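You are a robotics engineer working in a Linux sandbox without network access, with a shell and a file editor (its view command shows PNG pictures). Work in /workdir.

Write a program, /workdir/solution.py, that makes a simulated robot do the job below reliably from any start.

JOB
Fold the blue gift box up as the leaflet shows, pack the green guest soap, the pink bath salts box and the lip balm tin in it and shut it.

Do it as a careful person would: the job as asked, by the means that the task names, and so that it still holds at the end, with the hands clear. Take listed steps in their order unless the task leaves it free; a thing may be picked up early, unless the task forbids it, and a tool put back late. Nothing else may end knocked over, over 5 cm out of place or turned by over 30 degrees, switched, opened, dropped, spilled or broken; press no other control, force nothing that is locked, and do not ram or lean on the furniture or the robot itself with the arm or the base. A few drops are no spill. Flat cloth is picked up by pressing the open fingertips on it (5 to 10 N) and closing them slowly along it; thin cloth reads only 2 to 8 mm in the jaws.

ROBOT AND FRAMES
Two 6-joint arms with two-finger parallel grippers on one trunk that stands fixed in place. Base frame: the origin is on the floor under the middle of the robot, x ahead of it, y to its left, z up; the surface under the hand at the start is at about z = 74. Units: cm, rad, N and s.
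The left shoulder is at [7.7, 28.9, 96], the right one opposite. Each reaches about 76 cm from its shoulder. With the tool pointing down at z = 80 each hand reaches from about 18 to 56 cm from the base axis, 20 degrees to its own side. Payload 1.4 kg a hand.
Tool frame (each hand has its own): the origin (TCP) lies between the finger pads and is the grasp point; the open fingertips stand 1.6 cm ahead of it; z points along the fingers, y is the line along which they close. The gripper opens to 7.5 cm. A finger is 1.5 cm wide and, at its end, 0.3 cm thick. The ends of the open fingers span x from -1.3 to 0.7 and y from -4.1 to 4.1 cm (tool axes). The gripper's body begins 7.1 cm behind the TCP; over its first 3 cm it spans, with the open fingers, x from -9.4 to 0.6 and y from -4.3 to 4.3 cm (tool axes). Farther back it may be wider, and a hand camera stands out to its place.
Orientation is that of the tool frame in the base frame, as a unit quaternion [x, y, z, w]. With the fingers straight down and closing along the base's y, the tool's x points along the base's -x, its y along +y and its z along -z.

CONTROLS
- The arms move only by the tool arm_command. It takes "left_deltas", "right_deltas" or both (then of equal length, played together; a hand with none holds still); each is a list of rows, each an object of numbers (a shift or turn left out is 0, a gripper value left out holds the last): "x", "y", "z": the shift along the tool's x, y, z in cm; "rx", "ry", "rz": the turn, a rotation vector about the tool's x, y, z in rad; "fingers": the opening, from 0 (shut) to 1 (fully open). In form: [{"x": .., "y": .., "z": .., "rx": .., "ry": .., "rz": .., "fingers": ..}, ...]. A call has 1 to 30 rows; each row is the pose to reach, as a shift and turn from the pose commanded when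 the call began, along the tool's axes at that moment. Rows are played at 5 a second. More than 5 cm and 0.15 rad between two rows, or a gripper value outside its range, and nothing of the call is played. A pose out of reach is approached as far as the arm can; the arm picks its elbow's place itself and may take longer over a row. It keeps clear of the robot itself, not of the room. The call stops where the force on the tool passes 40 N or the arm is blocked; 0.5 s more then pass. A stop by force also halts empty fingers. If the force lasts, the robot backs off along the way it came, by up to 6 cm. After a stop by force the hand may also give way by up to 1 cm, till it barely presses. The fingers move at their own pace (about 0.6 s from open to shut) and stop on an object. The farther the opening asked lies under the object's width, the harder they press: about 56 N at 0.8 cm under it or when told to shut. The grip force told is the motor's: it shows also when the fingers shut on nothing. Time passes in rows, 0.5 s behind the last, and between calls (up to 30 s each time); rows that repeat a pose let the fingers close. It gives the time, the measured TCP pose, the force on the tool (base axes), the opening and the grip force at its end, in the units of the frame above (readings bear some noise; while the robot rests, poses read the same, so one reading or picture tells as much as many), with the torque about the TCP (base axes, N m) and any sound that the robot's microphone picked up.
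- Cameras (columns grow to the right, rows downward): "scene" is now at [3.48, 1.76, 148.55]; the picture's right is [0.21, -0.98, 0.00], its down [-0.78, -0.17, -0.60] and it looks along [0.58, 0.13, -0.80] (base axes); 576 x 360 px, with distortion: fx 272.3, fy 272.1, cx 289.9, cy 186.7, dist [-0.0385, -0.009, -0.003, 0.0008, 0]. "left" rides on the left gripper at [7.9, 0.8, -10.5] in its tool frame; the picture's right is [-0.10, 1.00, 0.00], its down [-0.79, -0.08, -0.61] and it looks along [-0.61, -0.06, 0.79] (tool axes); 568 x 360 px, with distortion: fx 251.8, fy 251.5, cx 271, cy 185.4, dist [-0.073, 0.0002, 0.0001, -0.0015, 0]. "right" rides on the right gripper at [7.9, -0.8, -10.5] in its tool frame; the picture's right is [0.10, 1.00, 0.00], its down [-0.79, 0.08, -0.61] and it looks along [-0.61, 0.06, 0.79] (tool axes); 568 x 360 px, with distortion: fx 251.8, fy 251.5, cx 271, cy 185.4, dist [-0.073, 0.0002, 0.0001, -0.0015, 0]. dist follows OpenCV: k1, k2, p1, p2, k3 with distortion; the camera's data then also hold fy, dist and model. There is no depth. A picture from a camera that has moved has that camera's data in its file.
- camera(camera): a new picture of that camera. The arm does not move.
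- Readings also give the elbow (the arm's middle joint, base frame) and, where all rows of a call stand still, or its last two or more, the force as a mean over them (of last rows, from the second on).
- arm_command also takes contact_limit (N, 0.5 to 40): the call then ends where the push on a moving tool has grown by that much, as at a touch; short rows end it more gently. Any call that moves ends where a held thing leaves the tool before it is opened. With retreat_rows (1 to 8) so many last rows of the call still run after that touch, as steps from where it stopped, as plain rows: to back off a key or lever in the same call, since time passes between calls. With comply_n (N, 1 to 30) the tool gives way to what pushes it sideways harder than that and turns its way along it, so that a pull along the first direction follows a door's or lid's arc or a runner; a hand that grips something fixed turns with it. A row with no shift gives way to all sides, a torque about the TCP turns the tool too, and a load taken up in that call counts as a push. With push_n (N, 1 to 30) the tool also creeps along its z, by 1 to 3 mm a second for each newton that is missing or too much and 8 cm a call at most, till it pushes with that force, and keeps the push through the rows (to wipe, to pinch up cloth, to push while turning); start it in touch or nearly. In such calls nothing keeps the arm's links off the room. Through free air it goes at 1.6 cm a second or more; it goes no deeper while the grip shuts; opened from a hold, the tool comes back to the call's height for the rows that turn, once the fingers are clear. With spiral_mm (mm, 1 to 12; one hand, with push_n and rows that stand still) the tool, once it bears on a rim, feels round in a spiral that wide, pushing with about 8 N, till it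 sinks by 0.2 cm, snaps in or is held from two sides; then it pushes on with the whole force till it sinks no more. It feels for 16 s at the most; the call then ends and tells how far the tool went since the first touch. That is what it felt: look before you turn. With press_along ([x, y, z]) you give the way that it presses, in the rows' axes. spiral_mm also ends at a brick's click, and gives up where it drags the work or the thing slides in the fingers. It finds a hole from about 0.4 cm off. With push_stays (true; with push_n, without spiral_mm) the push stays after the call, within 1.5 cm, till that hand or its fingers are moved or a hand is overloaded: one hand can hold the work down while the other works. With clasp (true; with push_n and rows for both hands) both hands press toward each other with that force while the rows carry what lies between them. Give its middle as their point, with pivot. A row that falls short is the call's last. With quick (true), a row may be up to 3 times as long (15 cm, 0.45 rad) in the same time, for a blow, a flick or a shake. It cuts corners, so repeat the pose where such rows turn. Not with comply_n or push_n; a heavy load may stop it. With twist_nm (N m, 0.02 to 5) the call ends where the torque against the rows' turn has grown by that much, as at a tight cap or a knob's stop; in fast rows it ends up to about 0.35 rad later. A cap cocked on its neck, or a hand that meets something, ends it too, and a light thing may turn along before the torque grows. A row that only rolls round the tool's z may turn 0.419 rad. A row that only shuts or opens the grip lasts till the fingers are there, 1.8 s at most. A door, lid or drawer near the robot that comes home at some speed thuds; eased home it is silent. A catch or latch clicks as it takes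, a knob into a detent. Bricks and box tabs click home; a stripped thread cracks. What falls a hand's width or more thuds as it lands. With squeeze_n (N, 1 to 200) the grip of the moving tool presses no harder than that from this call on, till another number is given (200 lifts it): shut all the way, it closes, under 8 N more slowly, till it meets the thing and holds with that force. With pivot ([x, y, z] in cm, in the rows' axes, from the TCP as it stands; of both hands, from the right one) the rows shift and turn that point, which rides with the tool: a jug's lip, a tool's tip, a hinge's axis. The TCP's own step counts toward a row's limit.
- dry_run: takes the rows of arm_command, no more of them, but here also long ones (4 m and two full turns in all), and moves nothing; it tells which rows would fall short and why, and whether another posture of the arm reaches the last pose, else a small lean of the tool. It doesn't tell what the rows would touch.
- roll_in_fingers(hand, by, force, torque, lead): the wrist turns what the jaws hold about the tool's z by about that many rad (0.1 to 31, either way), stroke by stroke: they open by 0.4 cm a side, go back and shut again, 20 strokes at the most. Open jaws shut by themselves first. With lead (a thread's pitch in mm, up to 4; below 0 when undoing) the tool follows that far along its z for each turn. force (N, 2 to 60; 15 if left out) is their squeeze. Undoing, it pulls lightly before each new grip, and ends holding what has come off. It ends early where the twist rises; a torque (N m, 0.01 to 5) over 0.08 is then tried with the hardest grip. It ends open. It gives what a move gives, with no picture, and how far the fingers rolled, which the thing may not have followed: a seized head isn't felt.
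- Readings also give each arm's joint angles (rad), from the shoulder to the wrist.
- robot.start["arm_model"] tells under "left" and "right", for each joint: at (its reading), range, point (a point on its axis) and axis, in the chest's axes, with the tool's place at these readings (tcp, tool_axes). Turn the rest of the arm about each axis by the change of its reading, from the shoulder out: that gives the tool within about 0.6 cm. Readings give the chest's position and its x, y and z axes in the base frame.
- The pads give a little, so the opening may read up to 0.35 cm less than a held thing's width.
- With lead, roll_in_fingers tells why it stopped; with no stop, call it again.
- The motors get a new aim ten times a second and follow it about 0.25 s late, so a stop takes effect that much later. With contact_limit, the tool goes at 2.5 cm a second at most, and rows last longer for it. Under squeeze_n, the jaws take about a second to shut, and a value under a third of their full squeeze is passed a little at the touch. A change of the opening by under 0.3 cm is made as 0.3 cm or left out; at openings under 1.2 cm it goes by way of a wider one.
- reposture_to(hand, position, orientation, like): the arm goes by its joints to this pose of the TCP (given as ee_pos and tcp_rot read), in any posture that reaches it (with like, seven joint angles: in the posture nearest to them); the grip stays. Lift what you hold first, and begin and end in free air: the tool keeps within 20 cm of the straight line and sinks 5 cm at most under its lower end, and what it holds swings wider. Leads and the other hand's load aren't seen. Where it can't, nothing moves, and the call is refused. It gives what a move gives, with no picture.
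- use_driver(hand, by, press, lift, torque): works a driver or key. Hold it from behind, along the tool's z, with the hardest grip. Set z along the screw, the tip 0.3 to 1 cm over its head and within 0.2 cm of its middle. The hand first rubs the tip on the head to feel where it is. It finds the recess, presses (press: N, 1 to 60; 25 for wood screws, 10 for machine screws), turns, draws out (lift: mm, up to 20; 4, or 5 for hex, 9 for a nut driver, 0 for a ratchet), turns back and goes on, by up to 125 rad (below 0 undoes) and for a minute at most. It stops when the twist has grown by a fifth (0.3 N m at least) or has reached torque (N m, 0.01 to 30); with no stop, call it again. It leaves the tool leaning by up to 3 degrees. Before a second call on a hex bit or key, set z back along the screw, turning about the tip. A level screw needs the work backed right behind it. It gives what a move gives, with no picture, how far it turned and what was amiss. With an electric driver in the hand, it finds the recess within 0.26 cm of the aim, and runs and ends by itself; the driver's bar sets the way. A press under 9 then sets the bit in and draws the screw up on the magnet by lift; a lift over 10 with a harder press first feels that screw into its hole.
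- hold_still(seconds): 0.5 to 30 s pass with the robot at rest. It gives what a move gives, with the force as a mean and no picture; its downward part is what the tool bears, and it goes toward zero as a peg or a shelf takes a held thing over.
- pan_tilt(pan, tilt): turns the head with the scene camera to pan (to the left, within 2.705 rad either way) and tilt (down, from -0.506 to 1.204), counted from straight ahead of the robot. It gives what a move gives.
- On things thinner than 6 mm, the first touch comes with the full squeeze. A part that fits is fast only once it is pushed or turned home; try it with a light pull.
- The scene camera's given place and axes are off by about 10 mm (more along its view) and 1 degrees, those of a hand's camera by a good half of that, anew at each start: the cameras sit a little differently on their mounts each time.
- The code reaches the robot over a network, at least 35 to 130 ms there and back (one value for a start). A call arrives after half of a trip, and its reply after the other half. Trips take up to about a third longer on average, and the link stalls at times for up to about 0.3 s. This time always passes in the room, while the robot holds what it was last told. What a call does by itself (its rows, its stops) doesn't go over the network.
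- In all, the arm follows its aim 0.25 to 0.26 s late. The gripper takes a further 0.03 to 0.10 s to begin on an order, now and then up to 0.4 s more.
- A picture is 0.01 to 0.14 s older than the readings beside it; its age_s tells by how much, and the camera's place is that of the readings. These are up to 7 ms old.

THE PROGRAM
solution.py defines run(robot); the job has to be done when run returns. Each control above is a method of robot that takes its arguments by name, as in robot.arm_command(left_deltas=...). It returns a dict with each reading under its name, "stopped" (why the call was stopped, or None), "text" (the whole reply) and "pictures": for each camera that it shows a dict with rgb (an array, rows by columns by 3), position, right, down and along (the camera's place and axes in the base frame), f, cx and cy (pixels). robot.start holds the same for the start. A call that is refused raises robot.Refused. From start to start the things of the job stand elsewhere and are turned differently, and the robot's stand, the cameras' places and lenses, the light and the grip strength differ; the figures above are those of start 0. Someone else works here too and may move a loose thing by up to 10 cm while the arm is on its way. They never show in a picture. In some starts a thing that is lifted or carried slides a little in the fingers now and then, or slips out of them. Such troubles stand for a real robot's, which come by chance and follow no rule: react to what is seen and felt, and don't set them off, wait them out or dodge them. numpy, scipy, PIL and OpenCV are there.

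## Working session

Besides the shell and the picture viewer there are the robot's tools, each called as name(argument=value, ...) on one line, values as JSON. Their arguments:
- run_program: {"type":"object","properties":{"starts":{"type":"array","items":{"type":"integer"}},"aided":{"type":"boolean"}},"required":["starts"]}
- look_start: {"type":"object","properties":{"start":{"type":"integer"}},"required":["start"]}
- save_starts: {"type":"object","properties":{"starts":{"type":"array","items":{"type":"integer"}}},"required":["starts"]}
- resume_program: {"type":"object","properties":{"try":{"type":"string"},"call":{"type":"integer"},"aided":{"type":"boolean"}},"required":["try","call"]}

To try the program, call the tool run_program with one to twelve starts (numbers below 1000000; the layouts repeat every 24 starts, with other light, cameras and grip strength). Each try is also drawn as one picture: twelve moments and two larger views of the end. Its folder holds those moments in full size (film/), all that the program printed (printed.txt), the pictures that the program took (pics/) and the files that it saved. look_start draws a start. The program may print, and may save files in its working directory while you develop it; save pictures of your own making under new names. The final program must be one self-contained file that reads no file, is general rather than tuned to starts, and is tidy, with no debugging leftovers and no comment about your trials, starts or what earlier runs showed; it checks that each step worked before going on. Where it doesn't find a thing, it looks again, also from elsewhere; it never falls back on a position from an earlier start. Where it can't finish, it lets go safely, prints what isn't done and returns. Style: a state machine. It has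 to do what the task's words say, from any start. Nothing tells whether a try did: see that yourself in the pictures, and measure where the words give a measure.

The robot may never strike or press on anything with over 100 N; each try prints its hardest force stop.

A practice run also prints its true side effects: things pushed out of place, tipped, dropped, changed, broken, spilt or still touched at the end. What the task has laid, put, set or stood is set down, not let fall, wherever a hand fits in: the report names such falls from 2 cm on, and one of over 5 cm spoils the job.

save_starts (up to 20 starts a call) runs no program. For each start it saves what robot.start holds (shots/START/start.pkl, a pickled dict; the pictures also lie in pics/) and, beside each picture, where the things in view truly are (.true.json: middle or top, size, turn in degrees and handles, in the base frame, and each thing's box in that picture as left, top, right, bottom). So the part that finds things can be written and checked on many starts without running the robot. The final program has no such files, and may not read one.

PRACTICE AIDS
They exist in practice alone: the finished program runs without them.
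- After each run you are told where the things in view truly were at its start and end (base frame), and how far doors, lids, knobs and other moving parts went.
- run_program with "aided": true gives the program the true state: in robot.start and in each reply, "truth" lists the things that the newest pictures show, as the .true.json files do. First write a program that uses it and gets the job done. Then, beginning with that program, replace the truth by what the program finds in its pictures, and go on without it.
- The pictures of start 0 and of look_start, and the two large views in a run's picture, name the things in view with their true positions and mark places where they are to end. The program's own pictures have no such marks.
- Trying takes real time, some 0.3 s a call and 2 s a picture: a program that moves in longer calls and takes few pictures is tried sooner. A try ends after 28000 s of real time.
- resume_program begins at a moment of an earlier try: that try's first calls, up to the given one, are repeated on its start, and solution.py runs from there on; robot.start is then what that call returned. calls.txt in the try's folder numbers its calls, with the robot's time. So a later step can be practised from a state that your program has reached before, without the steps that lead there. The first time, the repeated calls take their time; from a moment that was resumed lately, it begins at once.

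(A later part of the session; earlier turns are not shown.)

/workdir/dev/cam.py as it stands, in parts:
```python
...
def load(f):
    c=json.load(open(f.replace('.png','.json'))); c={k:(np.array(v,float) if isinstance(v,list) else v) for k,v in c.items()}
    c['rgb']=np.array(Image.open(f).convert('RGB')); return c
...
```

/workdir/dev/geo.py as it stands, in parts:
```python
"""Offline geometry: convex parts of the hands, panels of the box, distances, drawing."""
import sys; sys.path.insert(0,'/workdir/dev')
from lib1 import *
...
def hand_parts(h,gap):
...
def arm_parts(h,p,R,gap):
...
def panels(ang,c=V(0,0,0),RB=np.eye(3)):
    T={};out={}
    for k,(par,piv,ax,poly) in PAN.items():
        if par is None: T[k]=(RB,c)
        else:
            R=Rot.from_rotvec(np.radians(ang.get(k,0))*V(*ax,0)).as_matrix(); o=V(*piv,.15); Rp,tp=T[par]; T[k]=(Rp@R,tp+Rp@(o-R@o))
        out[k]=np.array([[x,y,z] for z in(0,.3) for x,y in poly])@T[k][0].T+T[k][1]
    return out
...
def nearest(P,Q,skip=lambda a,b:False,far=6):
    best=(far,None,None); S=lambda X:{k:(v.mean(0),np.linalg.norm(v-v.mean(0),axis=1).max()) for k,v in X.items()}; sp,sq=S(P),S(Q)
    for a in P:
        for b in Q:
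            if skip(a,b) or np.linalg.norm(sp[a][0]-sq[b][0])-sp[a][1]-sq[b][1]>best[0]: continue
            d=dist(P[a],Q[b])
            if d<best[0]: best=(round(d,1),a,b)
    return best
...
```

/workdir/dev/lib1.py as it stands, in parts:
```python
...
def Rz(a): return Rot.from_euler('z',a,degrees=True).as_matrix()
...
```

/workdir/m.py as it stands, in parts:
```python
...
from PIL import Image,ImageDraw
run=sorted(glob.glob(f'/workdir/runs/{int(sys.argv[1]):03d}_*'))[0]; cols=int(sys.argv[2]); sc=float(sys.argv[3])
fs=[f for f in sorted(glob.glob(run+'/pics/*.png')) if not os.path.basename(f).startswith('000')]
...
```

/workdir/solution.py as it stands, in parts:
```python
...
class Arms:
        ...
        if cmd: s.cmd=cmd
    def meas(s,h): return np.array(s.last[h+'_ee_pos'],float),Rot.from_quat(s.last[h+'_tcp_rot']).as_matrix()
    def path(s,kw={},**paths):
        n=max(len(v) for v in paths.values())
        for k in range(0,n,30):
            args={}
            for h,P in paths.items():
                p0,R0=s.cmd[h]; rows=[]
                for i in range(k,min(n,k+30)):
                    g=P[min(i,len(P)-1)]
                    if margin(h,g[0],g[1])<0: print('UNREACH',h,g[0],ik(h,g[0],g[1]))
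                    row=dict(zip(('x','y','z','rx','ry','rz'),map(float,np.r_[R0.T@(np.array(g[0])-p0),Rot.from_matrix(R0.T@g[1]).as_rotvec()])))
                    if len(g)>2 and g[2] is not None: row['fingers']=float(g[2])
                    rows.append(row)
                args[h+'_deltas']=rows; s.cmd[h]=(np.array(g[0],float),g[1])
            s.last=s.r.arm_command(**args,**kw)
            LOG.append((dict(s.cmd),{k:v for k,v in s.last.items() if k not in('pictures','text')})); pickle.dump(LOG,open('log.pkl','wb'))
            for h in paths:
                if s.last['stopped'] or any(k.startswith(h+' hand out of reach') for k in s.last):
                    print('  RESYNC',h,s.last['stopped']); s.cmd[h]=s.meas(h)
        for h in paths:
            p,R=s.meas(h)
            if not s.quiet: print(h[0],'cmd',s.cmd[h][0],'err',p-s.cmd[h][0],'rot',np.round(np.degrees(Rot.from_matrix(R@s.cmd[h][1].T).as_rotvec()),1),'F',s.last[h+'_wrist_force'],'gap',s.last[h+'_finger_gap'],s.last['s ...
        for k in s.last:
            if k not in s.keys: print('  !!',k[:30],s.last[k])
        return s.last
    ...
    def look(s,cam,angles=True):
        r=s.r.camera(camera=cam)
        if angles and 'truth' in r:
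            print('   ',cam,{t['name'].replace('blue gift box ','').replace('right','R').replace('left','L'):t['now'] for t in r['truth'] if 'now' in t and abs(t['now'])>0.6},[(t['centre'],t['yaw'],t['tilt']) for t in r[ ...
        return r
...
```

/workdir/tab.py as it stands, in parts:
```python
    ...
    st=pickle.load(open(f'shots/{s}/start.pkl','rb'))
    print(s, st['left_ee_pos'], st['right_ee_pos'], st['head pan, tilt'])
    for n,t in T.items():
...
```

```bash
mkdir -p /workdir/src && cd /workdir/src && cat > a_head.py <<'E'
"""Fold the blue gift box, pack the three gifts in it and shut it.

Box frame: X to the right, Y toward the lid, z up from the table, origin in the middle of the box's floor.
Work on a side is written for the right side and mirrored for the left one (side = +1 or -1).
"""
from collections import namedtuple

import cv2
import numpy as np
from scipy.optimize import least_squares
from scipy.spatial.transform import Rotation

TABLE = 74.0
HAND = {1: 'right', -1: 'left'}
FULL_GAP = 7.5


class Failed(Exception):
    """A step did not work."""


def vec(*parts):
    return np.array(parts, float)


def unit(degrees):
    return vec(np.cos(np.radians(degrees)), np.sin(np.radians(degrees)))


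def turn(axis, degrees):
    return Rotation.from_rotvec(np.radians(degrees) * np.asarray(axis, float)).as_matrix()


def wrap(degrees):
    return (degrees + 180) % 360 - 180


EX, EY, EZ = np.eye(3)

E
cat > b_arm.py <<'E'
# ---------------------------------------------------------------- arms

JOINT_LOW = vec(-2.583, -1.536, 0.45, -1.536, 0.035, -2.059)
JOINT_HIGH = vec(3.019, 2.059, 3.054, 1.536, 3.107, 2.059)
JOINT_STIFFNESS = vec(80, 80, 80, 10, 10, 10)
UPPER_ARM, FOREARM, FOREARM_RISE, WRIST, HAND_LENGTH, HAND_OFFSET = 26.4, 24.5, 6.0, 7.4, 16.63, 4.4


def joints_for(hand, place, axes):
    """Joint angles that put the TCP at this pose, or None if it is too far."""
    s = 1 if hand == 'left' else -1
    wrist = place - HAND_LENGTH * axes[:, 2] - HAND_OFFSET * axes[:, 0] - vec(6, 30 * s, 96)
    swing = np.arctan2(wrist[1], wrist[0])
    local = turn(EZ, -np.degrees(swing)) @ axes
    yaw, pitch = np.arcsin(np.clip(local[1, 2], -1, 1)), np.arctan2(-local[2, 2], local[0, 2])
    out, up = np.hypot(*wrist[:2]) - 2 - WRIST * np.cos(pitch), wrist[2] + WRIST * np.sin(pitch)
    span, lower = np.hypot(out, up), np.hypot(FOREARM, FOREARM_RISE)
    if span > UPPER_ARM + lower:
        return None
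    first = np.arctan2(up, out) + np.arccos(min(1, (UPPER_ARM ** 2 + span ** 2 - lower ** 2) / (2 * UPPER_ARM * span)))
    second = np.arctan2(up - UPPER_ARM * np.sin(first), out - UPPER_ARM * np.cos(first))
    second -= np.arctan2(FOREARM_RISE, FOREARM)
    rest = (turn(EY, np.degrees(pitch)) @ turn(EZ, np.degrees(yaw))).T @ local
    roll = np.arctan2(rest[2, 1], rest[1, 1])
    return vec(-s * swing, np.pi / 2 - first, first - second, pitch + second, np.pi / 2 + s * yaw, -s * roll)


def arm_shape(hand, q):
    """The TCP's place and axes at these joint angles, and each joint's place and axis."""
    s = 1 if hand == 'left' else -1
    plane, root = turn(EZ, np.degrees(-s * q[0])), vec(6, 30 * s, 96)
    first, second = np.pi / 2 - q[1], np.pi / 2 - q[1] - q[2]
    pitch = q[3] - second

    def along(slope):
        return plane @ vec(np.cos(slope), 0, np.sin(slope))

    shoulder = root + 2 * along(0)
    elbow = shoulder + UPPER_ARM * along(first)
    knuckle = elbow + FOREARM * along(second) + FOREARM_RISE * along(second + np.pi / 2)
    wrist = knuckle + WRIST * along(-pitch)
    pitched = plane @ turn(EY, np.degrees(pitch))
    yawed = pitched @ turn(EZ, np.degrees(s * (q[4] - np.pi / 2)))
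    axes = yawed @ turn(EX, np.degrees(-s * q[5])) @ turn(EY, 90)
    place = wrist + HAND_LENGTH * axes[:, 2] + HAND_OFFSET * axes[:, 0]
    spins = [-s * EZ, plane[:, 1], plane[:, 1], plane[:, 1], s * pitched[:, 2], -s * yawed[:, 0]]
    return place, axes, np.array([root, shoulder, elbow, knuckle, wrist, wrist]), np.array(spins)


def joint_room(hand, place, axes):
    """How far (rad) the nearest joint is from its end at this pose; below 0 it is out of reach."""
    q = joints_for(hand, place, axes)
    return -9.0 if q is None else min((q - JOINT_LOW).min(), (JOINT_HIGH - q).min())


def under_load(hand, place, axes, force, at):
    """The pose to command so that the soft arm rests at this pose while its point `at` pushes with `force`."""
    q = joints_for(hand, place, axes)
    if q is None or not np.any(force):
        return place, axes
    _, _, points, spins = arm_shape(hand, q)
    torque = np.cross(spins, (at - points) / 100) @ force
    return arm_shape(hand, q + torque / JOINT_STIFFNESS)[:2]


Aim = namedtuple('Aim', 'place axes gap')


class Arms:
    """Moves both arms by poses in the base frame and keeps track of what was last commanded."""

    def __init__(self, robot):
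        self.robot, self.last = robot, robot.start
        self.aim = {hand: Aim(*self.pose(hand), self.gap(hand)) for hand in HAND.values()}

    def pose(self, hand):
        return np.array(self.last[hand + '_ee_pos'], float), Rotation.from_quat(self.last[hand + '_tcp_rot']).as_matrix()

    def gap(self, hand):
        return float(self.last[hand + '_finger_gap'])

    def force(self, hand):
        return np.array(self.last[hand + '_wrist_force'], float)

    def steps(self, hand, aims, step):
        """The aims with so many poses between them that no row is longer than step."""
        rows, before = [], self.aim[hand]
        for aim in aims:
            spin = Rotation.from_matrix(before.axes.T @ aim.axes).as_rotvec()
            count = int(max(np.linalg.norm(aim.place - before.place) / step, np.linalg.norm(spin) / min(.14, step / 12))) + 1
            for part in np.arange(1, count + 1) / count:
                rows.append(Aim(before.place + part * (aim.place - before.place),
                                before.axes @ Rotation.from_rotvec(part * spin).as_matrix(),
                                before.gap + part * (aim.gap - before.gap)))
            before = aim
        return rows

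    def move(self, paths, step=4.0, **options):
        """Plays {hand: [aims]}; tells whether the moves ran to their end."""
        rows = {hand: self.steps(hand, aims, step) for hand, aims in paths.items()}
        count = max(map(len, rows.values()))
        for first in range(0, count, 30):
            deltas = {}
            for hand, aims in rows.items():
                start, part = self.aim[hand], [aims[min(i, len(aims) - 1)] for i in range(first, min(count, first + 30))]
                deltas[hand + '_deltas'] = [self.row(start, aim) for aim in part]
                self.aim[hand] = part[-1]
            self.last = self.robot.arm_command(**deltas, **options)
            short = [hand for hand in rows
                     if self.last['stopped'] or any(key.startswith(hand + ' hand out of reach') for key in self.last)]
            for hand in short:
                self.aim[hand] = Aim(*self.pose(hand), self.aim[hand].gap)
            if short:
                return False
        return True

    @staticmethod
    def row(start, aim):
        shift = start.axes.T @ (aim.place - start.place)
        spin = Rotation.from_matrix(start.axes.T @ aim.axes).as_rotvec()
        values = (*shift, *spin, np.clip(aim.gap / FULL_GAP, 0, 1))
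        return dict(zip(('x', 'y', 'z', 'rx', 'ry', 'rz', 'fingers'), map(float, values)))


def attitude(camera, nod=0.0, tilt=0.0):
    """Tool axes with the fingers down and the camera toward this heading; nod swings the fingertips away from the
    camera's side, tilt swings them to the left of that heading."""
    return turn(EZ, camera) @ turn(EX, tilt) @ turn(EY, nod) @ np.diag([1.0, -1, -1])


E
cat > c_fold.py <<'E'
# ---------------------------------------------------------------- working on the card

CREASE = 0.024  # N cm that one cm of a crease takes per degree that it is bent from where it rests


class Worker:
    """One hand at work in the box's frame, mirrored for the left side."""

    def __init__(self, arms, box, hand, side):
        self.arms, self.box, self.hand = arms, box, hand
        self.mirror = np.diag([side, 1.0, 1.0])
        self.flip = np.diag([1.0, side, 1.0])

    def aim(self, point, axes, gap=0.0, finger=0, force=(0, 0, 0), tip=None):
        """The aim that puts a fingertip (finger -1, 1, or 0 for the middle) on the point, pushing with the force."""
        frame = self.box.axes @ self.mirror
        at = self.box.origin + frame @ vec(*point)
        tool = frame @ axes @ self.flip
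        place = at - frame @ axes @ (fingertip(axes, gap, finger) if tip is None else tip)
        return Aim(*under_load(self.hand, place, tool, frame @ vec(*force), at), gap)

    def go(self, *aims, step=4.0, **options):
        return self.arms.move({self.hand: list(aims)}, step, **options)

    def where(self, gap=0.0, finger=0, tip=None):
        """Where that fingertip is now."""
        frame = self.box.axes @ self.mirror
        place, tool = self.arms.pose(self.hand)
        axes = frame.T @ tool @ self.flip
        return frame.T @ (place - self.box.origin) + axes @ (fingertip(axes, gap, finger) if tip is None else tip)

    def rise(self, height, gap=None):
        """Straight up till the TCP is that far over the table."""
        now = self.arms.aim[self.hand]
        place, axes = self.arms.pose(self.hand)
        gap = now.gap if gap is None else gap
        self.go(Aim(place + .5 * EZ, axes, now.gap), Aim(vec(*place[:2], max(place[2] + .5, TABLE + height)), axes, gap))

    def hold_down(self, point, axes, force=22):
        x, y = point
        self.go(self.aim((x, y, 11), axes))
        self.go(self.aim((x, y, 1.5), axes), step=2.5)
        self.go(self.aim((x, y, .3), axes), self.aim((x, y, .3), axes, force=(0, 0, -force)), step=1.2)

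    def lift_edge(self, hinge, outward, length, axes, top, push=6.0):
        """Presses a finger pad against a flat panel's edge and carries the edge up on its arc."""
        out = vec(*outward, 0)
        finger = 1 if axes[:, 1] @ out > 0 else -1

        def aim(place, force=(0, 0)):
            return self.aim(vec(*hinge, 0) + place[0] * out + place[1] * EZ, axes, FULL_GAP, finger,
                            force[0] * out + force[1] * EZ)

        def place():
            at = self.where(FULL_GAP, finger) - vec(*hinge, 0)
            return vec(at @ out, at[2])

        self.go(aim((length + 1.1, 10)))
        self.go(aim((length + 1.1, 1.2)), step=3)
        self.go(aim((length + 1.1, .1), (0, -4)), step=.6)
        floor = place()[1]
        self.go(aim((length + 1.1, floor), (0, -2)), aim((length, floor), (-5, -2)), aim((length, floor), (-2, -5)),
                aim((length, floor), (-push, -3)), step=.6)
        edge = place()
        pivot = edge - vec(length, 0)
        note('edge', floor, edge - (length, 0))
        arc = [aim(pivot + length * unit(a), -push * unit(a) + unit(a + 90)) for a in np.arange(0, top + 1, 4)]
        self.go(*arc, step=.6)
        reach = place() - pivot
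        angle = np.degrees(np.arctan2(reach[1], reach[0]))
        note('carried', np.linalg.norm(reach) - length, angle)
        clear = [pivot + (length + 1.5) * unit(a) for a in (angle, 30)]
        self.go(aim(pivot + length * unit(angle)), *map(aim, clear), step=1.5)
        return pivot

    def sweep(self, centre, zero, quarter, radius, axes, start, top, crease, back=70, behind=.3):
        """Pushes a panel round its hinge with the shut fingers, from the direction zero toward quarter and beyond."""
        def aim(angle, loaded):
            c, s = unit(angle)
            along, across = c * zero + s * quarter, c * quarter - s * zero
            force = CREASE * crease * min(max(angle, 0), 12 + .38 * angle) / radius if loaded else 0
            return self.aim(centre + radius * along - behind * across, axes, force=force * across)

        self.go(*(aim(a, True) for a in np.linspace(start, top, int(top - start) // 8 + 1)), step=1)
        at = self.where() - centre
        note('swept', np.degrees(np.arctan2(at @ quarter, at @ zero)) % 360, np.hypot(at @ quarter, at @ zero))
        self.go(*(aim(a, False) for a in np.linspace(top, back, 7)), step=1.5)

    def fold_over(self, hinge, outward, length, axes, top, crease, radius=4.2, back=70):
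        """Slides the shut fingers under a raised edge and folds the panel over."""
        out, centre = vec(*outward, 0), vec(*hinge, .15)
        self.go(self.aim(centre + (length + 1.5) * out + 4 * EZ, axes))
        self.go(self.aim(centre + (length + 1.5) * out + .3 * EZ, axes), self.aim(centre + radius * out + .3 * EZ, axes),
                step=1.2)
        self.sweep(centre, out, EZ, radius, axes, 10, top, crease, back)


def fingertip(axes, gap, finger):
    """Tool coordinates of the end of a finger's pad; of a nodding hand, its lower corner."""
    return vec(np.clip(-4 * axes[2, 0], -.5, .5), finger * gap / 2, 1.6)


E
cat > /workdir/dev/shim.py <<'E'
# ---- development only
import pickle as _pk
np.set_printoptions(precision=2, suppress=True, linewidth=200)
_D = dict(calls=0, log=[], arms=None, marks={})
def _short(n):
    n=n.replace('blue gift box ','').replace('right ','R').replace('left ','L')
    for a,b in(('front ear','fe'),('back ear','be'),('outer wall','out'),('wall top','top'),('inner wall','in'),('lid wing','wing'),('front wall','front'),('back wall','back'),('tuck flap','tuck')): n=n.replace(a,b)
    return n
def _angles(r): return {_short(t['name']):t['now'] for t in r.get('truth',[]) if 'now' in t}
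def note(*a):
    r=_D.get('last',{}); now=_angles(r); old=_D.setdefault('seen',{})
    ch={k:round(v) for k,v in now.items() if abs(v-old.get(k,0))>2}; old.update({k:now[k] for k in ch})
    b=[(*t['centre'][:2],t['yaw'],t['tilt']) for t in r.get('truth',[]) if t['name']=='blue gift box']
    mv=b if b!=_D.get('b') else ''; _D['b']=b
    print(_D['calls'],*[round(float(x),2) if isinstance(x,(float,np.floating)) else x for x in a],' '.join(f'{k}={v}' for k,v in ch.items()),mv)
class Spy:
    def __init__(s,r): s._r=r; s.start=r.start; s.Refused=r.Refused; _D['last']=r.start; s._keys=set(r.start)
    def __getattr__(s,n):
        def f(**k):
            r=getattr(s._r,n)(**k); _D['calls']+=1; _D['last']=r
            for key in r:
                if key not in s._keys and 'mean force' not in key and 'joints allow' not in key and key not in('truth',): print(_D['calls'],'  !!',key[:40],str(r[key])[:110])
            if r.get('stopped'): print(_D['calls'],'  STOP',r['stopped'][:100])
            _D['log'].append((_D['calls'],n,{h:tuple(a) for h,a in _D['arms'].aim.items()} if _D['arms'] else None,{k:v for k,v in r.items() if k not in('pictures','text')}))
            return r
        return f
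def _save(): _pk.dump((_D['log'],_D['marks']),open('log.pkl','wb'))
def true_box(r):
    t=[t for t in r['truth'] if t['name']=='blue gift box'][0]
    return vec(t['centre'][0],t['centre'][1],TABLE),turn(EZ,t['yaw'])
E
cat > /workdir/src/x_exp.py <<'E'
class Box:
    pass


class Job:
    def __init__(self, robot):
        self.robot, self.arms, self.box = robot, Arms(robot), Box()

    def pair(self, side):
        return Worker(self.arms, self.box, HAND[side], side), Worker(self.arms, self.box, HAND[-side], side)

    def park(self, *hands):
        for hand in hands:
            Worker(self.arms, self.box, hand, 1).rise(14)
        self.arms.move({h: [Aim(vec(24, 40 if h == 'left' else -34, 98), attitude(180), 0)] for h in hands})

    def look(self):
        self.park('left', 'right')
        self.robot.pan_tilt(pan=0.2, tilt=1.1)
        self.box.origin, self.box.axes = true_box(self.robot.camera(camera='scene'))
        note('look')

    def front_wall(self):
        work, help_ = self.pair(1)
        help_.hold_down((-2, 3.5), attitude(-90, 10, 30))
        work.lift_edge((6, -5.9), (0, -1), 6.25, attitude(0, 20, 15), 48)
        work.fold_over((6, -5.9), (0, -1), 6.25, attitude(0, 20, 20), 164, 19, 4.6, back=75)
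        work.rise(11)
        note('front')

    def prepare(self, side):
        work, help_ = self.pair(side)
        if side < 0:
            help_.hold_down((-2, 3.5), attitude(-90, 20, 30))
        # front ear
        axes = attitude(0, 25, 0)
        work.go(work.aim((14, -8.6, 11), axes), work.aim((14, -8.6, 3), axes))
        work.sweep(vec(9.5, -5.9, 3), EX, EY, 4.2, axes, -20, 152, 6, back=60, behind=.7)
        work.rise(11)
        note('front ear')
        work.lift_edge((9.5, 8.4), (1, 0), 5.5, attitude(-90, 20, -15), 48)
        work.fold_over((9.5, 8.4), (1, 0), 5.5, attitude(-90, 20, -20), 165, 6)
        work.rise(11)
        note('back ear')
        work.lift_edge((16.5, 0), (1, 0), 6.4, attitude(-90, 10, -15), 68)
        work.fold_over((16.5, 0), (1, 0), 6.4, attitude(-90, 10, -20), 170, 7, back=80)
        work.rise(11)
        note('inner')

    def right(self):
        self.prepare(1)

    STAGES = ['look', 'front_wall', 'right', 'look']
E
cat > /workdir/dev/runner.py <<'E'


def run(robot):
    robot = Spy(robot); job = Job(robot); _D['arms'] = job.arms
    first = 0
    if RESUME:
        first, _D['calls'], aims, state = _pk.loads(RESUME)
        job.arms.aim = {h: Aim(*a) for h, a in aims.items()}
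        job.box.__dict__.update(state.pop('box')); job.__dict__.update(state)
    try:
        for i, name in list(enumerate(STAGES or job.STAGES))[first:]:
            state = {k: v for k, v in job.__dict__.items() if isinstance(v, (int, float, str, list, dict, set, np.ndarray))}; state['box'] = dict(job.box.__dict__)
            _D['marks'][i] = _pk.dumps((i, _D['calls'], {h: tuple(a) for h, a in job.arms.aim.items()}, state))
            print('##', i, name, 'call', _D['calls'])
            getattr(job, name)()
    finally:
        _save()
E
cat > /workdir/b.py <<'E'
#!/usr/bin/env python3
# build: b.py [run stage_index] [stages=a,b,c]
import sys,glob,pickle
a=[x for x in sys.argv[1:] if '=' not in x]; kw=dict(x.split('=') for x in sys.argv[1:] if '=' in x)
res=None
if a:
    run=sorted(glob.glob(f'/workdir/runs/{int(a[0]):03d}_*'))[0]; res=pickle.load(open(run+'/log.pkl','rb'))[1][int(a[1])]
    print('resume',run.split('/')[-1],'call',pickle.loads(res)[1])
fs=sorted(glob.glob('/workdir/src/*.py'))
s=''.join(open(f).read() for f in fs)+open('/workdir/dev/shim.py').read()+f"RESUME={res!r}\nSTAGES={kw['stages'].split(',') if 'stages' in kw else None!r}\n"+open('/workdir/dev/runner.py').read()
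open('/workdir/solution.py','w').write(s)
E
cat > /workdir/dev/fake.py <<'E'
"""Dry run of solution.py with an ideal robot: joint room and hand-hand clearance.  fake.py x y [stages]"""
import sys; sys.path.insert(0,'/workdir/dev'); sys.path.insert(0,'/workdir')
import os; os.chdir('/tmp')
import numpy as np, geo, solution as S
from scipy.spatial.transform import Rotation as Rot
x,y=map(float,sys.argv[1:3]); S.RESUME=None
if len(sys.argv)>3: S.STAGES=sys.argv[3].split(',')
nominal={}
ul=S.under_load
def under(h,p,R,F,at):
    o=ul(h,p,R,F,at); nominal[tuple(np.round(o[0],3))]=(p,R); return o
S.under_load=under
class R:
    Refused=RuntimeError
    def __init__(s):
        s.c={'left':(np.array([31.,11,95]),geo.DOWN),'right':(np.array([35.,-18,95]),geo.DOWN)}; s.g={'left':7.5,'right':7.5}; s.start=s.rep(); s.n=0
    def nom(s,h): return nominal.get(tuple(np.round(s.c[h][0],3)),s.c[h])
    def rep(s):
        r={'stopped':None,'truth':[{'name':'blue gift box','centre':[x,y,74],'yaw':-90,'tilt':0}]}
        for h in s.c: p,A=s.nom(h); r.update({h+'_ee_pos':p,h+'_tcp_rot':Rot.from_matrix(A).as_quat(),h+'_finger_gap':s.g[h],h+'_wrist_force':[0,0,0]})
        return r
    def arm_command(s,**k):
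        s.n+=1; c0=dict(s.c); worst=(9,); near=(9,)
        n=max(len(k.get(h+'_deltas',[])) for h in c0)
        for i in range(n):
            for h in c0:
                if h+'_deltas' not in k: continue
                r=k[h+'_deltas'][i]; p,A=c0[h]; s.c[h]=(p+A@[r['x'],r['y'],r['z']],A@Rot.from_rotvec([r['rx'],r['ry'],r['rz']]).as_matrix()); s.g[h]=r['fingers']*7.5
                m=S.joint_room(h,*s.c[h])
                if m<worst[0]: worst=(round(m,2),h,S.joints_for(h,*s.c[h]))
            if i%4==0 or i==n-1:
                for f in (s.nom,s.c.get):
                    d=geo.nearest(geo.arm_parts('left',*f('left'),s.g['left']),geo.arm_parts('right',*f('right'),s.g['right']),far=2.5)
                    if d[0]<near[0]: near=d
        if worst[0]<.12: print('   call',S._D['calls']+1,'joint',*worst)
        if near[0]<2.5: print('   call',S._D['calls']+1,'hands',*near)
        return s.rep()
    def __getattr__(s,n): return lambda **k:s.rep()
S.note=lambda *a:print(S._D['calls'],a[0],end='; ')
S.run(R())
E
cd /workdir; chmod +x b.py; ./b.py; python3 dev/fake.py 41 16; python3 dev/fake.py 41 27
```

```text
## 0 look call 0
5 look; ## 1 front_wall call 5
12 edge; 13 carried; 17 swept; 19 front; ## 2 right call 19
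21 swept; 23 front ear; 27 edge; 28 carried; 32 swept; 34 back ear; 38 edge; 39 carried; 43 swept; 45 inner; ## 3 look call 45
50 look; ## 0 look call 0
5 look; ## 1 front_wall call 5
12 edge; 13 carried; 17 swept;    call 18 joint 0.09 right [ 1.07  1.35  0.54  0.78  1.69 -0.59]
19 front; ## 2 right call 19
   call 21 joint -9.0 right None
21 swept;    call 22 joint -9.0 right None
23 front ear;    call 24 joint -9.0 right None
   call 25 joint -9.0 right None
   call 26 joint -9.0 right None
   call 27 joint -9.0 right None
27 edge;    call 28 joint -9.0 right None
28 carried;    call 29 joint -9.0 right None
   call 30 joint 0.08 right [0.73 1.29 0.53 0.86 1.59 0.78]
   call 32 joint -9.0 right None
32 swept;    call 33 joint -9.0 right None
   call 34 joint -9.0 right None
34 back ear;    call 35 joint -0.06 right [0.75 1.25 0.39 1.05 1.55 0.8 ]
38 edge; 39 carried; 43 swept; 45 inner; ## 3 look call 45
50 look; 
```

run_program(starts=[9], aided=true)

```text
start 9: the program ran to its end; ended at 109 s after 50 calls; force stops 0; side effects: none; picture: runs/016_start9/film.png
truly, at the start (base frame, cm): blue gift box middle [39.8, 12.2, 74.1], turned -88.0 degrees; green guest soap middle [39.4, -25.8, 75.4], turned 126.0 degrees; blue gift box inside top [40.2, 12.2, 74.3], turned -88.0 degrees; pink bath salts box middle [45.7, -21.2, 75.4], turned 126.0 degrees; lip balm tin middle [51.9, -16.6, 75.3], turned 126.0 degrees; blue gift box front wall middle [30.8, 11.8, 74.1], turned to 0.0 degrees (shut 90.0, open 0.0); blue gift box right inner wall middle [40.6, -7.7, 74.1], turned to 0.0 degrees (shut 90.0, open 0.0); wooden gift tray middle [45.7, -21.2, 74.5], turned 126.0 degrees; blue gift box right front ear middle [31.4, -0.3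, 74.1], turned to -0.0 degrees (shut 90.0, open 0.0); blue gift box left front ear middle [30.4, 23.9, 74.1], turned to -0.0 degrees (shut 90.0, open 0.0); blue gift box right wall top middle [40.5, -4.3, 74.1], turned to 0.0 degrees (shut 90.0, open 0.0); blue gift box right outer wall middle [40.3, -0.8, 74.1], turned to -0.0 degrees (shut 90.0, open 0.0); blue gift box left outer wall middle [39.2, 25.2, 74.1], turned to -0.0 degrees (shut 90.0, open 0.0); blue gift box back wall middle [48.8, 12.6, 74.1], turned to -0.0 degrees (shut 90.0, open 0.0); blue gift box left wall top middle [39.1, 28.7, 74.1], turned to 0.0 degrees (shut 90.0, open 0.0); blue gift box right back ear middle [49.2, 0.5, 74.1], turned to 0.0 degrees (shut 90.0, open 0.0)
truly, at the end (base frame, cm): blue gift box middle [40.0, 12.2, 74.1], turned -86.0 degrees; green guest soap middle [39.4, -25.8, 75.4], turned 126.0 degrees; blue gift box inside top [40.4, 12.2, 74.3], turned -86.0 degrees; pink bath salts box middle [45.7, -21.2, 75.4], turned 126.0 degrees; lip balm tin middle [51.9, -16.6, 75.3], turned 126.0 degrees; blue gift box left inner wall middle [38.7, 32.1, 74.2], turned to -0.0 degrees (shut 90.0, open 0.0); blue gift box left front ear middle [30.3, 23.7, 74.2], turned to -0.0 degrees (shut 90.0, open 0.0); blue gift box left wall top middle [39.0, 28.7, 74.2], turned to -0.0 degrees (shut 90.0, open 0.0); blue gift box left outer wall middle [39.2, 25.2, 74.2], turned to 0.2 degrees (shut 90.0, open 0.0); wooden gift tray middle [45.7, -21.2, 74.5], turned 126.0 degrees; blue gift box left back ear middle [48.1, 24.9, 74.2], turned to 0.0 degrees (shut 90.0, open 0.0); blue gift box front wall middle [31.0, 11.6, 74.2], turned to 0.3 degrees (shut 90.0, open 0.0); blue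 gift box right inner wall middle [41.1, -4.6, 77.4], turned to 79.3 degrees (shut 90.0, open 0.0); blue gift box right wall top middle [41.1, -4.2, 74.2], turned to 9.0 degrees (shut 90.0, open 0.0); blue gift box right front ear middle [31.9, -0.5, 74.2], turned to -0.0 degrees (shut 90.0, open 0.0); blue gift box right outer wall middle [40.8, -0.8, 74.2], turned to 0.3 degrees (shut 90.0, open 0.0)
truly, parts that move: blue gift box front wall turns from 90 (shut) to 0 (open) degrees: 0 at the start, 0 to 0.3 on the way, 0.3 at the end; blue gift box right inner wall turns from 90 (shut) to 0 (open) degrees: 0 at the start, 0 to 154.2 on the way, 79.3 at the end; blue gift box right front ear turns from 90 (shut) to 0 (open) degrees: -0 at the start, -0 to -0 on the way, -0 at the end; blue gift box left front ear turns from 90 (shut) to 0 (open) degrees: -0 at the start, -0 to -0 on the way, -0 at the end; blue gift box right wall top turns from 90 (shut) to 0 (open) degrees: 0 at the start, 0 to 24 on the way, 9 at the end; blue gift box right outer wall turns from 90 (shut) to 0 (open) degrees: -0 at the start, -0 to 0.3 on the way, 0.3 at the end; blue gift box left outer wall turns from 90 (shut) to 0 (open) degrees: -0 at the start, -0 to 0.3 on the way, 0.2 at the end; blue gift box back wall turns from 90 (shut) to 0 (open) degrees: -0 at the start, -0 to 0.1 on the way, 0 at the end
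## 0 look call 0
5   !! taken 
5 look  [(39.8, 12.2, -88.0, 0)]
## 1 front_wall call 5
12 edge -0.04 [-0.63 -0.02]  
13 carried -1.65 66.74  [(40.0, 12.2, -86.0, 0)]
17 swept 181.42 3.43  
19 front  
## 2 right call 19
21 swept 162.53 4.12  
23 front ear  
27 edge -0.16 [-0.25 -0.08]  
28 carried 0.07 32.32 Rbe=32 
32 swept 163.68 4.05 Rbe=163 
34 back ear Rbe=84 
38 edge -0.1 [-0.02 -0.04]  
39 carried 0.17 50.34 Rin=28 Rtop=24 
43 swept 168.57 3.14 Rin=154 Rtop=19 
45 inner Rin=79 Rtop=9 
## 3 look call 45
50   !! taken 
50 look
```

```bash
cd /workdir; cat > dev/tr.py <<'E'
#!/usr/bin/env python3
# tr.py run a b : per call: tips in true box frame, forces, angles
import sys,glob,pickle; sys.path.insert(0,'/workdir/dev')
import numpy as np, geo
from scipy.spatial.transform import Rotation as Rot
run=sorted(glob.glob(f'/workdir/runs/{int(sys.argv[1]):03d}_*'))[0]; L,_=pickle.load(open(run+'/log.pkl','rb'))
a,b=int(sys.argv[2]),int(sys.argv[3]); hands=sys.argv[4:] or ['left','right']
def short(n):
    n=n.replace('blue gift box ','').replace('right ','R').replace('left ','L')
    for a,b in(('front ear','fe'),('back ear','be'),('outer wall','out'),('wall top','top'),('inner wall','in'),('lid wing','wing'),('front wall','front'),('back wall','back'),('tuck flap','tuck')): n=n.replace(a,b)
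    return n
ang={};c=None
for n,name,aim,r in L:
    ch={}
    for t in r.get('truth',[]):
        if t['name']=='blue gift box': c=np.array([*t['centre'][:2],74.]); RB=geo.Rz(t['yaw']); bx=(*t['centre'][:2],t['yaw'],t['tilt'])
        if 'now' in t:
            if abs(t['now']-ang.get(short(t['name']),0))>.5: ch[short(t['name'])]=t['now']
            ang[short(t['name'])]=t['now']
    if not a<=n<=b or c is None or 'left_ee_pos' not in r: continue
    s=f'{n} '
    for h in hands:
        p=np.array(r[h+'_ee_pos']); R=Rot.from_quat(r[h+'_tcp_rot']).as_matrix(); g=r[h+'_finger_gap']
        s+=f"{h[0]} {np.round(RB.T@(p+R@[0,0,1.6]-c),2)} g{g} F{np.round(RB.T@r[h+'_wrist_force'],0)} "
        P={k:v for k,v in geo.hand_parts(h,g).items()}; P={k:v@R.T+p for k,v in P.items() if not k.startswith('tip')}
        d=geo.nearest(P,geo.panels(ang,c,RB),far=.5)
        if d[1]: s+=str(d)
    print(s,bx,ch or '')
E
chmod +x dev/tr.py; dev/tr.py 16 6 19
```

```text
6 l [-2.14  3.76 11.12] g0.0 F[-0.  0.  1.] r [ 45.78 -17.02  22.64] g0.0 F[ 0. -1.  0.]  (39.8, 12.2, -88.0, 0) 
7 l [-2.27  4.23  2.05] g0.0 F[0. 0. 0.] r [ 45.78 -17.02  22.64] g0.0 F[-0. -0.  1.]  (39.8, 12.2, -88.0, 0) 
8 l [-2.42  3.95  0.21] g0.0 F[-1. -1. 22.] r [ 45.78 -17.02  22.64] g0.0 F[ 0. -0. -1.]  (39.8, 12.2, -88.0, 0) 
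9 l [-2.47  3.98  0.21] g0.0 F[-1.  0. 22.] r [ 5.96 -9.51 11.17] g7.49 F[-0.  1. -1.]  (39.8, 12.2, -88.0, 0) 
10 l [-2.44  3.97  0.21] g0.0 F[-1. -1. 23.] r [ 5.55 -9.75  2.72] g7.49 F[-1. -0.  1.]  (39.8, 12.2, -88.0, 0) 
11 l [-2.44  3.97  0.21] g0.0 F[-1. -1. 21.] r [  6.24 -10.21   1.01] g7.49 F[ 2. -1.  4.]  (39.8, 12.2, -88.0, 0) 
12 l [-2.44  3.98  0.21] g0.0 F[-1. -1. 22.] r [ 5.9  -7.96  1.19] g7.49 F[ 2. -5.  3.]  (39.8, 12.2, -88.0, 0) 
13 l [-2.36  3.99  0.21] g0.0 F[-1. -1. 23.] r [ 6.01 -4.01  5.62] g7.49 F[-0.  0. -0.]  (40.0, 12.2, -86.0, 0) 
14 l [-2.36  3.99  0.21] g0.0 F[-1.  1. 24.] r [ 5.42 -8.85  4.86] g7.49 F[ 0.  1. -0.]  (40.0, 12.2, -86.0, 0) 
15 l [-2.36  3.99  0.21] g0.0 F[-1.  0. 23.] r [  5.09 -14.04   4.19] g0.0 F[-2.  1. -1.]  (40.0, 12.2, -86.0, 0) 
16 l [-2.36  3.99  0.21] g0.0 F[-1. -1. 23.] r [  5.22 -11.05   0.76] g0.0 F[-0. -0.  1.]  (40.0, 12.2, -86.0, 0) 
17 l [-2.36  3.99  0.21] g0.0 F[-0. -1. 23.] r [ 7.33 -2.98  0.2 ] g0.0 F[ 0. -0.  2.]  (40.0, 12.2, -86.0, 0) 
18 l [-2.36  3.99  0.21] g0.0 F[-0. -1. 23.] r [ 5.44 -7.76  4.41] g0.0 F[0. 1. 0.]  (40.0, 12.2, -86.0, 0) 
19 l [-2.36  3.99  0.21] g0.0 F[-1. -0. 23.] r [ 5.49 -7.87  9.21] g0.0 F[ 0.  0. -0.]  (40.0, 12.2, -86.0, 0) 
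```

View /workdir/runs/016_start9/film.png

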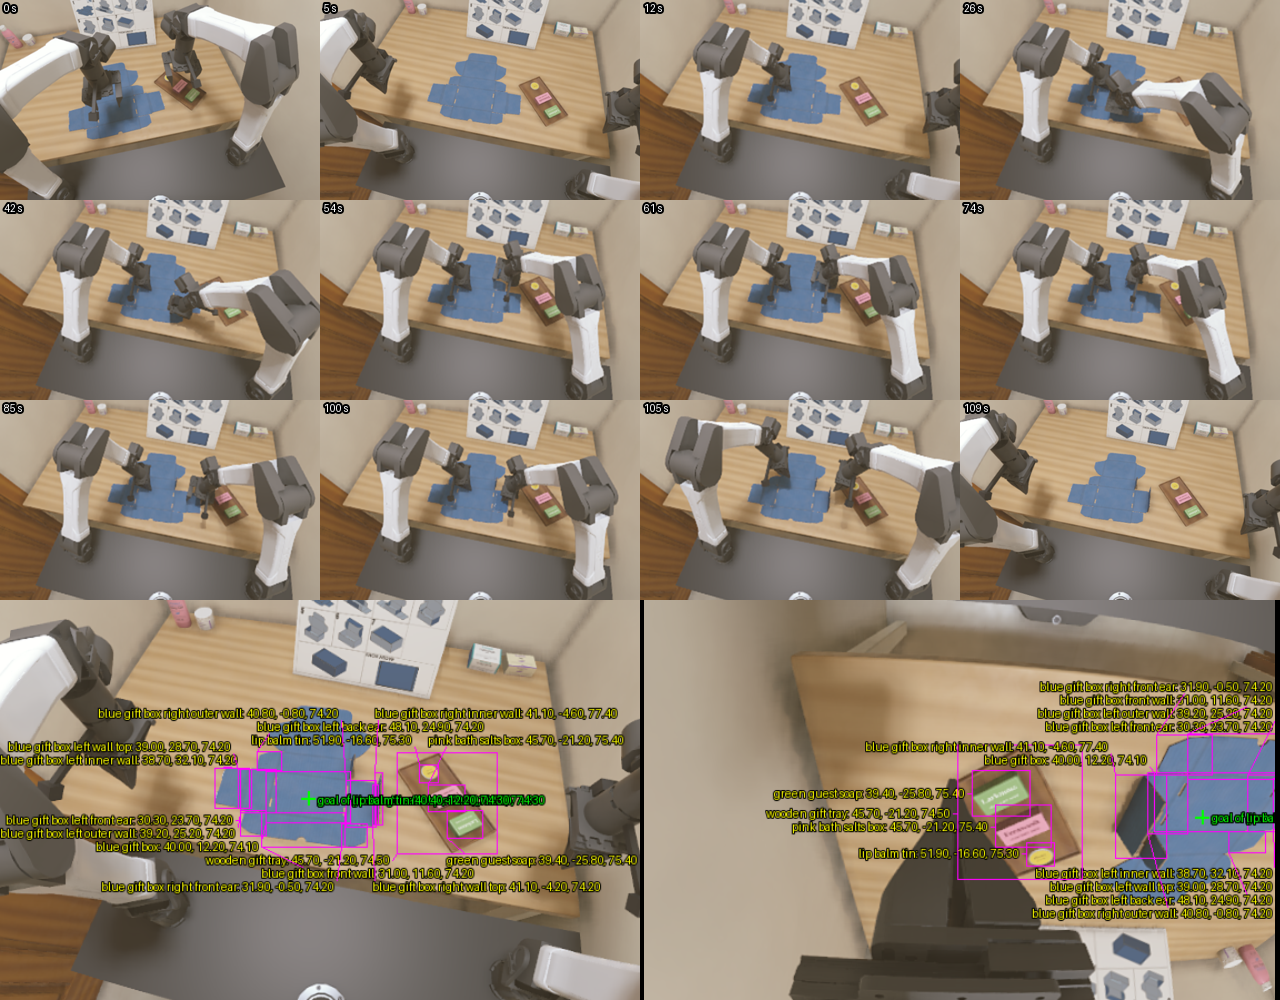

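```bash
cd /workdir; cat > /tmp/f.py <<'E'
import sys,glob,pickle; sys.path.insert(0,'/workdir/dev'); sys.path.insert(0,'/workdir')
import numpy as np, solution as S
from scipy.spatial.transform import Rotation as Rot
np.set_printoptions(precision=1,suppress=True,linewidth=200)
L,_=pickle.load(open('runs/016_start9/log.pkl','rb'))
for h in('right','left'):
  prev=None
  for n,name,aim,r in L:
    if name!='arm_command': continue
    qc=S.joints_for(h,*aim[h][:2]); qm=S.joints_for(h,np.array(r[h+'_ee_pos']),Rot.from_quat(r[h+'_tcp_rot']).as_matrix()); qr=np.delete(r[h+'_joint angles'],2)
    if prev is not None and np.abs(qc-prev).max()>1e-3 and np.linalg.norm(r[h+'_wrist_force'])<2.6: print(h[0],n,'move',np.round((qc-prev)*100).astype(int),'\terr mrad',np.round((qm-qc)*1000).astype(int),'\t',np.round((qr-qm)*1000).astype(int))
    prev=qc
E
python3 /tmp/f.py
```

```text
r 2 move [ 0  0 -2  2  0  0] 	err mrad [-1 -1 13 -5  2  1] 	 [ 1 -1  2 -2  0 -1]
r 3 move [-53 -52  48   4   1 -54] 	err mrad [ -2  12 -20   4   3   2] 	 [ 1 -1  2 -2  0  0]
r 9 move [123  60 -19 -85   3 -43] 	err mrad [-8 -7  9  1  0 -2] 	 [ 1  2 -1  2  2  2]
r 10 move [  0  18  13 -30   0   0] 	err mrad [  2 -13   5   4   3   1] 	 [0 0 0 0 1 1]
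r 13 move [ -5  -5 -12  20  -4  -4] 	err mrad [3 4 2 0 2 5] 	 [-1  3 -2  0  1  2]
r 14 move [ 7 -4  9  0 -5  7] 	err mrad [-4  1  2  5 -6 -4] 	 [ 1  0 -1  0  1  0]
r 15 move [ 16  -8  19 -15  14  11] 	err mrad [-3  5 -6  7 -4 -5] 	 [ 0 -1  0 -1 -1 -1]
r 16 move [ -8  14  -4 -11  -3  -7] 	err mrad [ 3 -9 11 -8  6  5] 	 [0 1 1 0 1 0]
r 17 move [-19  14 -25  18  -8 -16] 	err mrad [  2 -19   3  -1  10  -1] 	 [ 1 -1 -1  1  1  0]
r 18 move [ 12 -21  14  -2   5  10] 	err mrad [ -6   8  -6   9  -8 -10] 	 [ 1 -1  2 -2  0  1]
r 19 move [ -1 -10  -8  19  -1  -1] 	err mrad [ 1  6  4 -5 -1 -1] 	 [0 2 1 1 1 1]
r 20 move [-27   2  21  -6 -40 -13] 	err mrad [ 8 -8  2  1  9  3] 	 [ 0  0  2 -2 -2  0]
r 21 move [  7  29 -50  22  -3   6] 	err mrad [-3 -2  0 -4 -1 -2] 	 [0 0 0 0 0 1]
r 22 move [-13 -11  19  -7   1 -13] 	err mrad [  3   9 -13  13   5   3] 	 [ 1 -1  1 -1  2  0]
r 23 move [  0 -10 -11  22   1   0] 	err mrad [ 2  6 -9 10  3 -1] 	 [-1  0  1 -2 -1  1]
r 24 move [-15  21 -38   1  29 142] 	err mrad [  5 -10  12  -6  -6  -4] 	 [ 1 -1  0 -1  1  0]
r 25 move [  0  13  14 -27   0   0] 	err mrad [  1   3 -28  20  -7  -5] 	 [ 0 -1  4 -4  0  1]
r 32 move [ 15  15 -30  17   7  13] 	err mrad [ -5 -16   3 -22  -6  -6] 	 [ 1  1 -1  1  0  0]
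r 33 move [-10 -18  20  -5  -5  -9] 	err mrad [ 4 11 -2 -2  6  3] 	 [-1  1 -1  2 -1 -1]
r 34 move [ 0 -8 -9 18  1  0] 	err mrad [  1  15 -10   3   0  -2] 	 [ 0  0  1 -1  1  1]
r 35 move [-11 -28  36  12  -6 -15] 	err mrad [ 2 -5  8 -7  6  5] 	 [ 0  2 -2  1 -3 -2]
r 36 move [  0  16  13 -29   0   0] 	err mrad [ -1 -15   2   7   4   1] 	 [-1 -1  2 -1  0  1]
r 40 move [-11  -5  13  -6   1 -11] 	err mrad [ 5 -4 -7  5  3  1] 	 [0 1 1 0 0 1]
r 41 move [-15  -4  13  -9 -12 -13] 	err mrad [-1  7  5 -3  9  3] 	 [-1 -2  2 -3  0 -1]
r 44 move [-11 -15   9   5  -5 -10] 	err mrad [ 5  8 -3  4  9  6] 	 [-1 -2  3 -4 -1  1]
r 47 move [ 0 -4 -6 11  0  0] 	err mrad [ 2  0  2  0  1 -1] 	 [-1  0 -1  2  1  2]
r 48 move [-65 -66  34  62  23 -69] 	err mrad [ 12   2  11 -11   0  16] 	 [ 0 -1 -1 -2  0 -1]
l 3 move [-98 -40  35   5   0 -97] 	err mrad [ 0 -4  3 -3  3  0] 	 [-1  1  0  0 -1  1]
l 6 move [ 58  58 -14 -75 -47  73] 	err mrad [  3 -11  12  -1  10   1] 	 [-1  0 -1  1 -1 -1]
l 7 move [  0  21  11 -32   0   0] 	err mrad [ -4 -14  -2  10   6  -3] 	 [-1  0 -1  2  0  0]
l 46 move [  0 -37 -20  36 -17   5] 	err mrad [ 1  7 -2  5 -6  0] 	 [ 1 -1  1  0 -1  1]
l 48 move [-58 -55  17  68  44 -73] 	err mrad [ 5 -8 11 -3 -4  5] 	 [1 0 1 1 1 0]
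```

```bash
cd /workdir; cat src/a_head.py src/b_arm.py > solution.py; cat >> solution.py <<'E'
def run(robot):
    A=Arms(robot)
    for pl in ((28,14,86),(42,18,86),(48,-12,86)):
        A.move({h:[Aim(vec(pl[0],(pl[1] if h=='left' else -pl[1]+(0 if pl[1]>0 else -60)),pl[2]),attitude(180,15),0)] for h in ('left','right')})
        q0={h:joints_for(h,*A.aim[h][:2]) for h in A.aim}
        for st in (.3,1.5):
            E={h:[] for h in q0}
            for sg in (1,-1):
                d=vec(1,1,-1,1,1,1)*sg
                A.move({h:[Aim(*arm_shape(h,q0[h]-d*.05)[:2],0),Aim(*arm_shape(h,q0[h])[:2],0)] for h in q0},step=st)
                for h in q0: E[h].append((q0[h]-joints_for(h,*A.pose(h)))*1000*vec(1,1,-1,1,1,1))
            print(pl,st,*[f"{h[0]} band {np.round((E[h][0]-E[h][1])/2).astype(int)} bias {np.round((E[h][0]+E[h][1])/2).astype(int)}" for h in q0])
E
```

```text
(no output)
```

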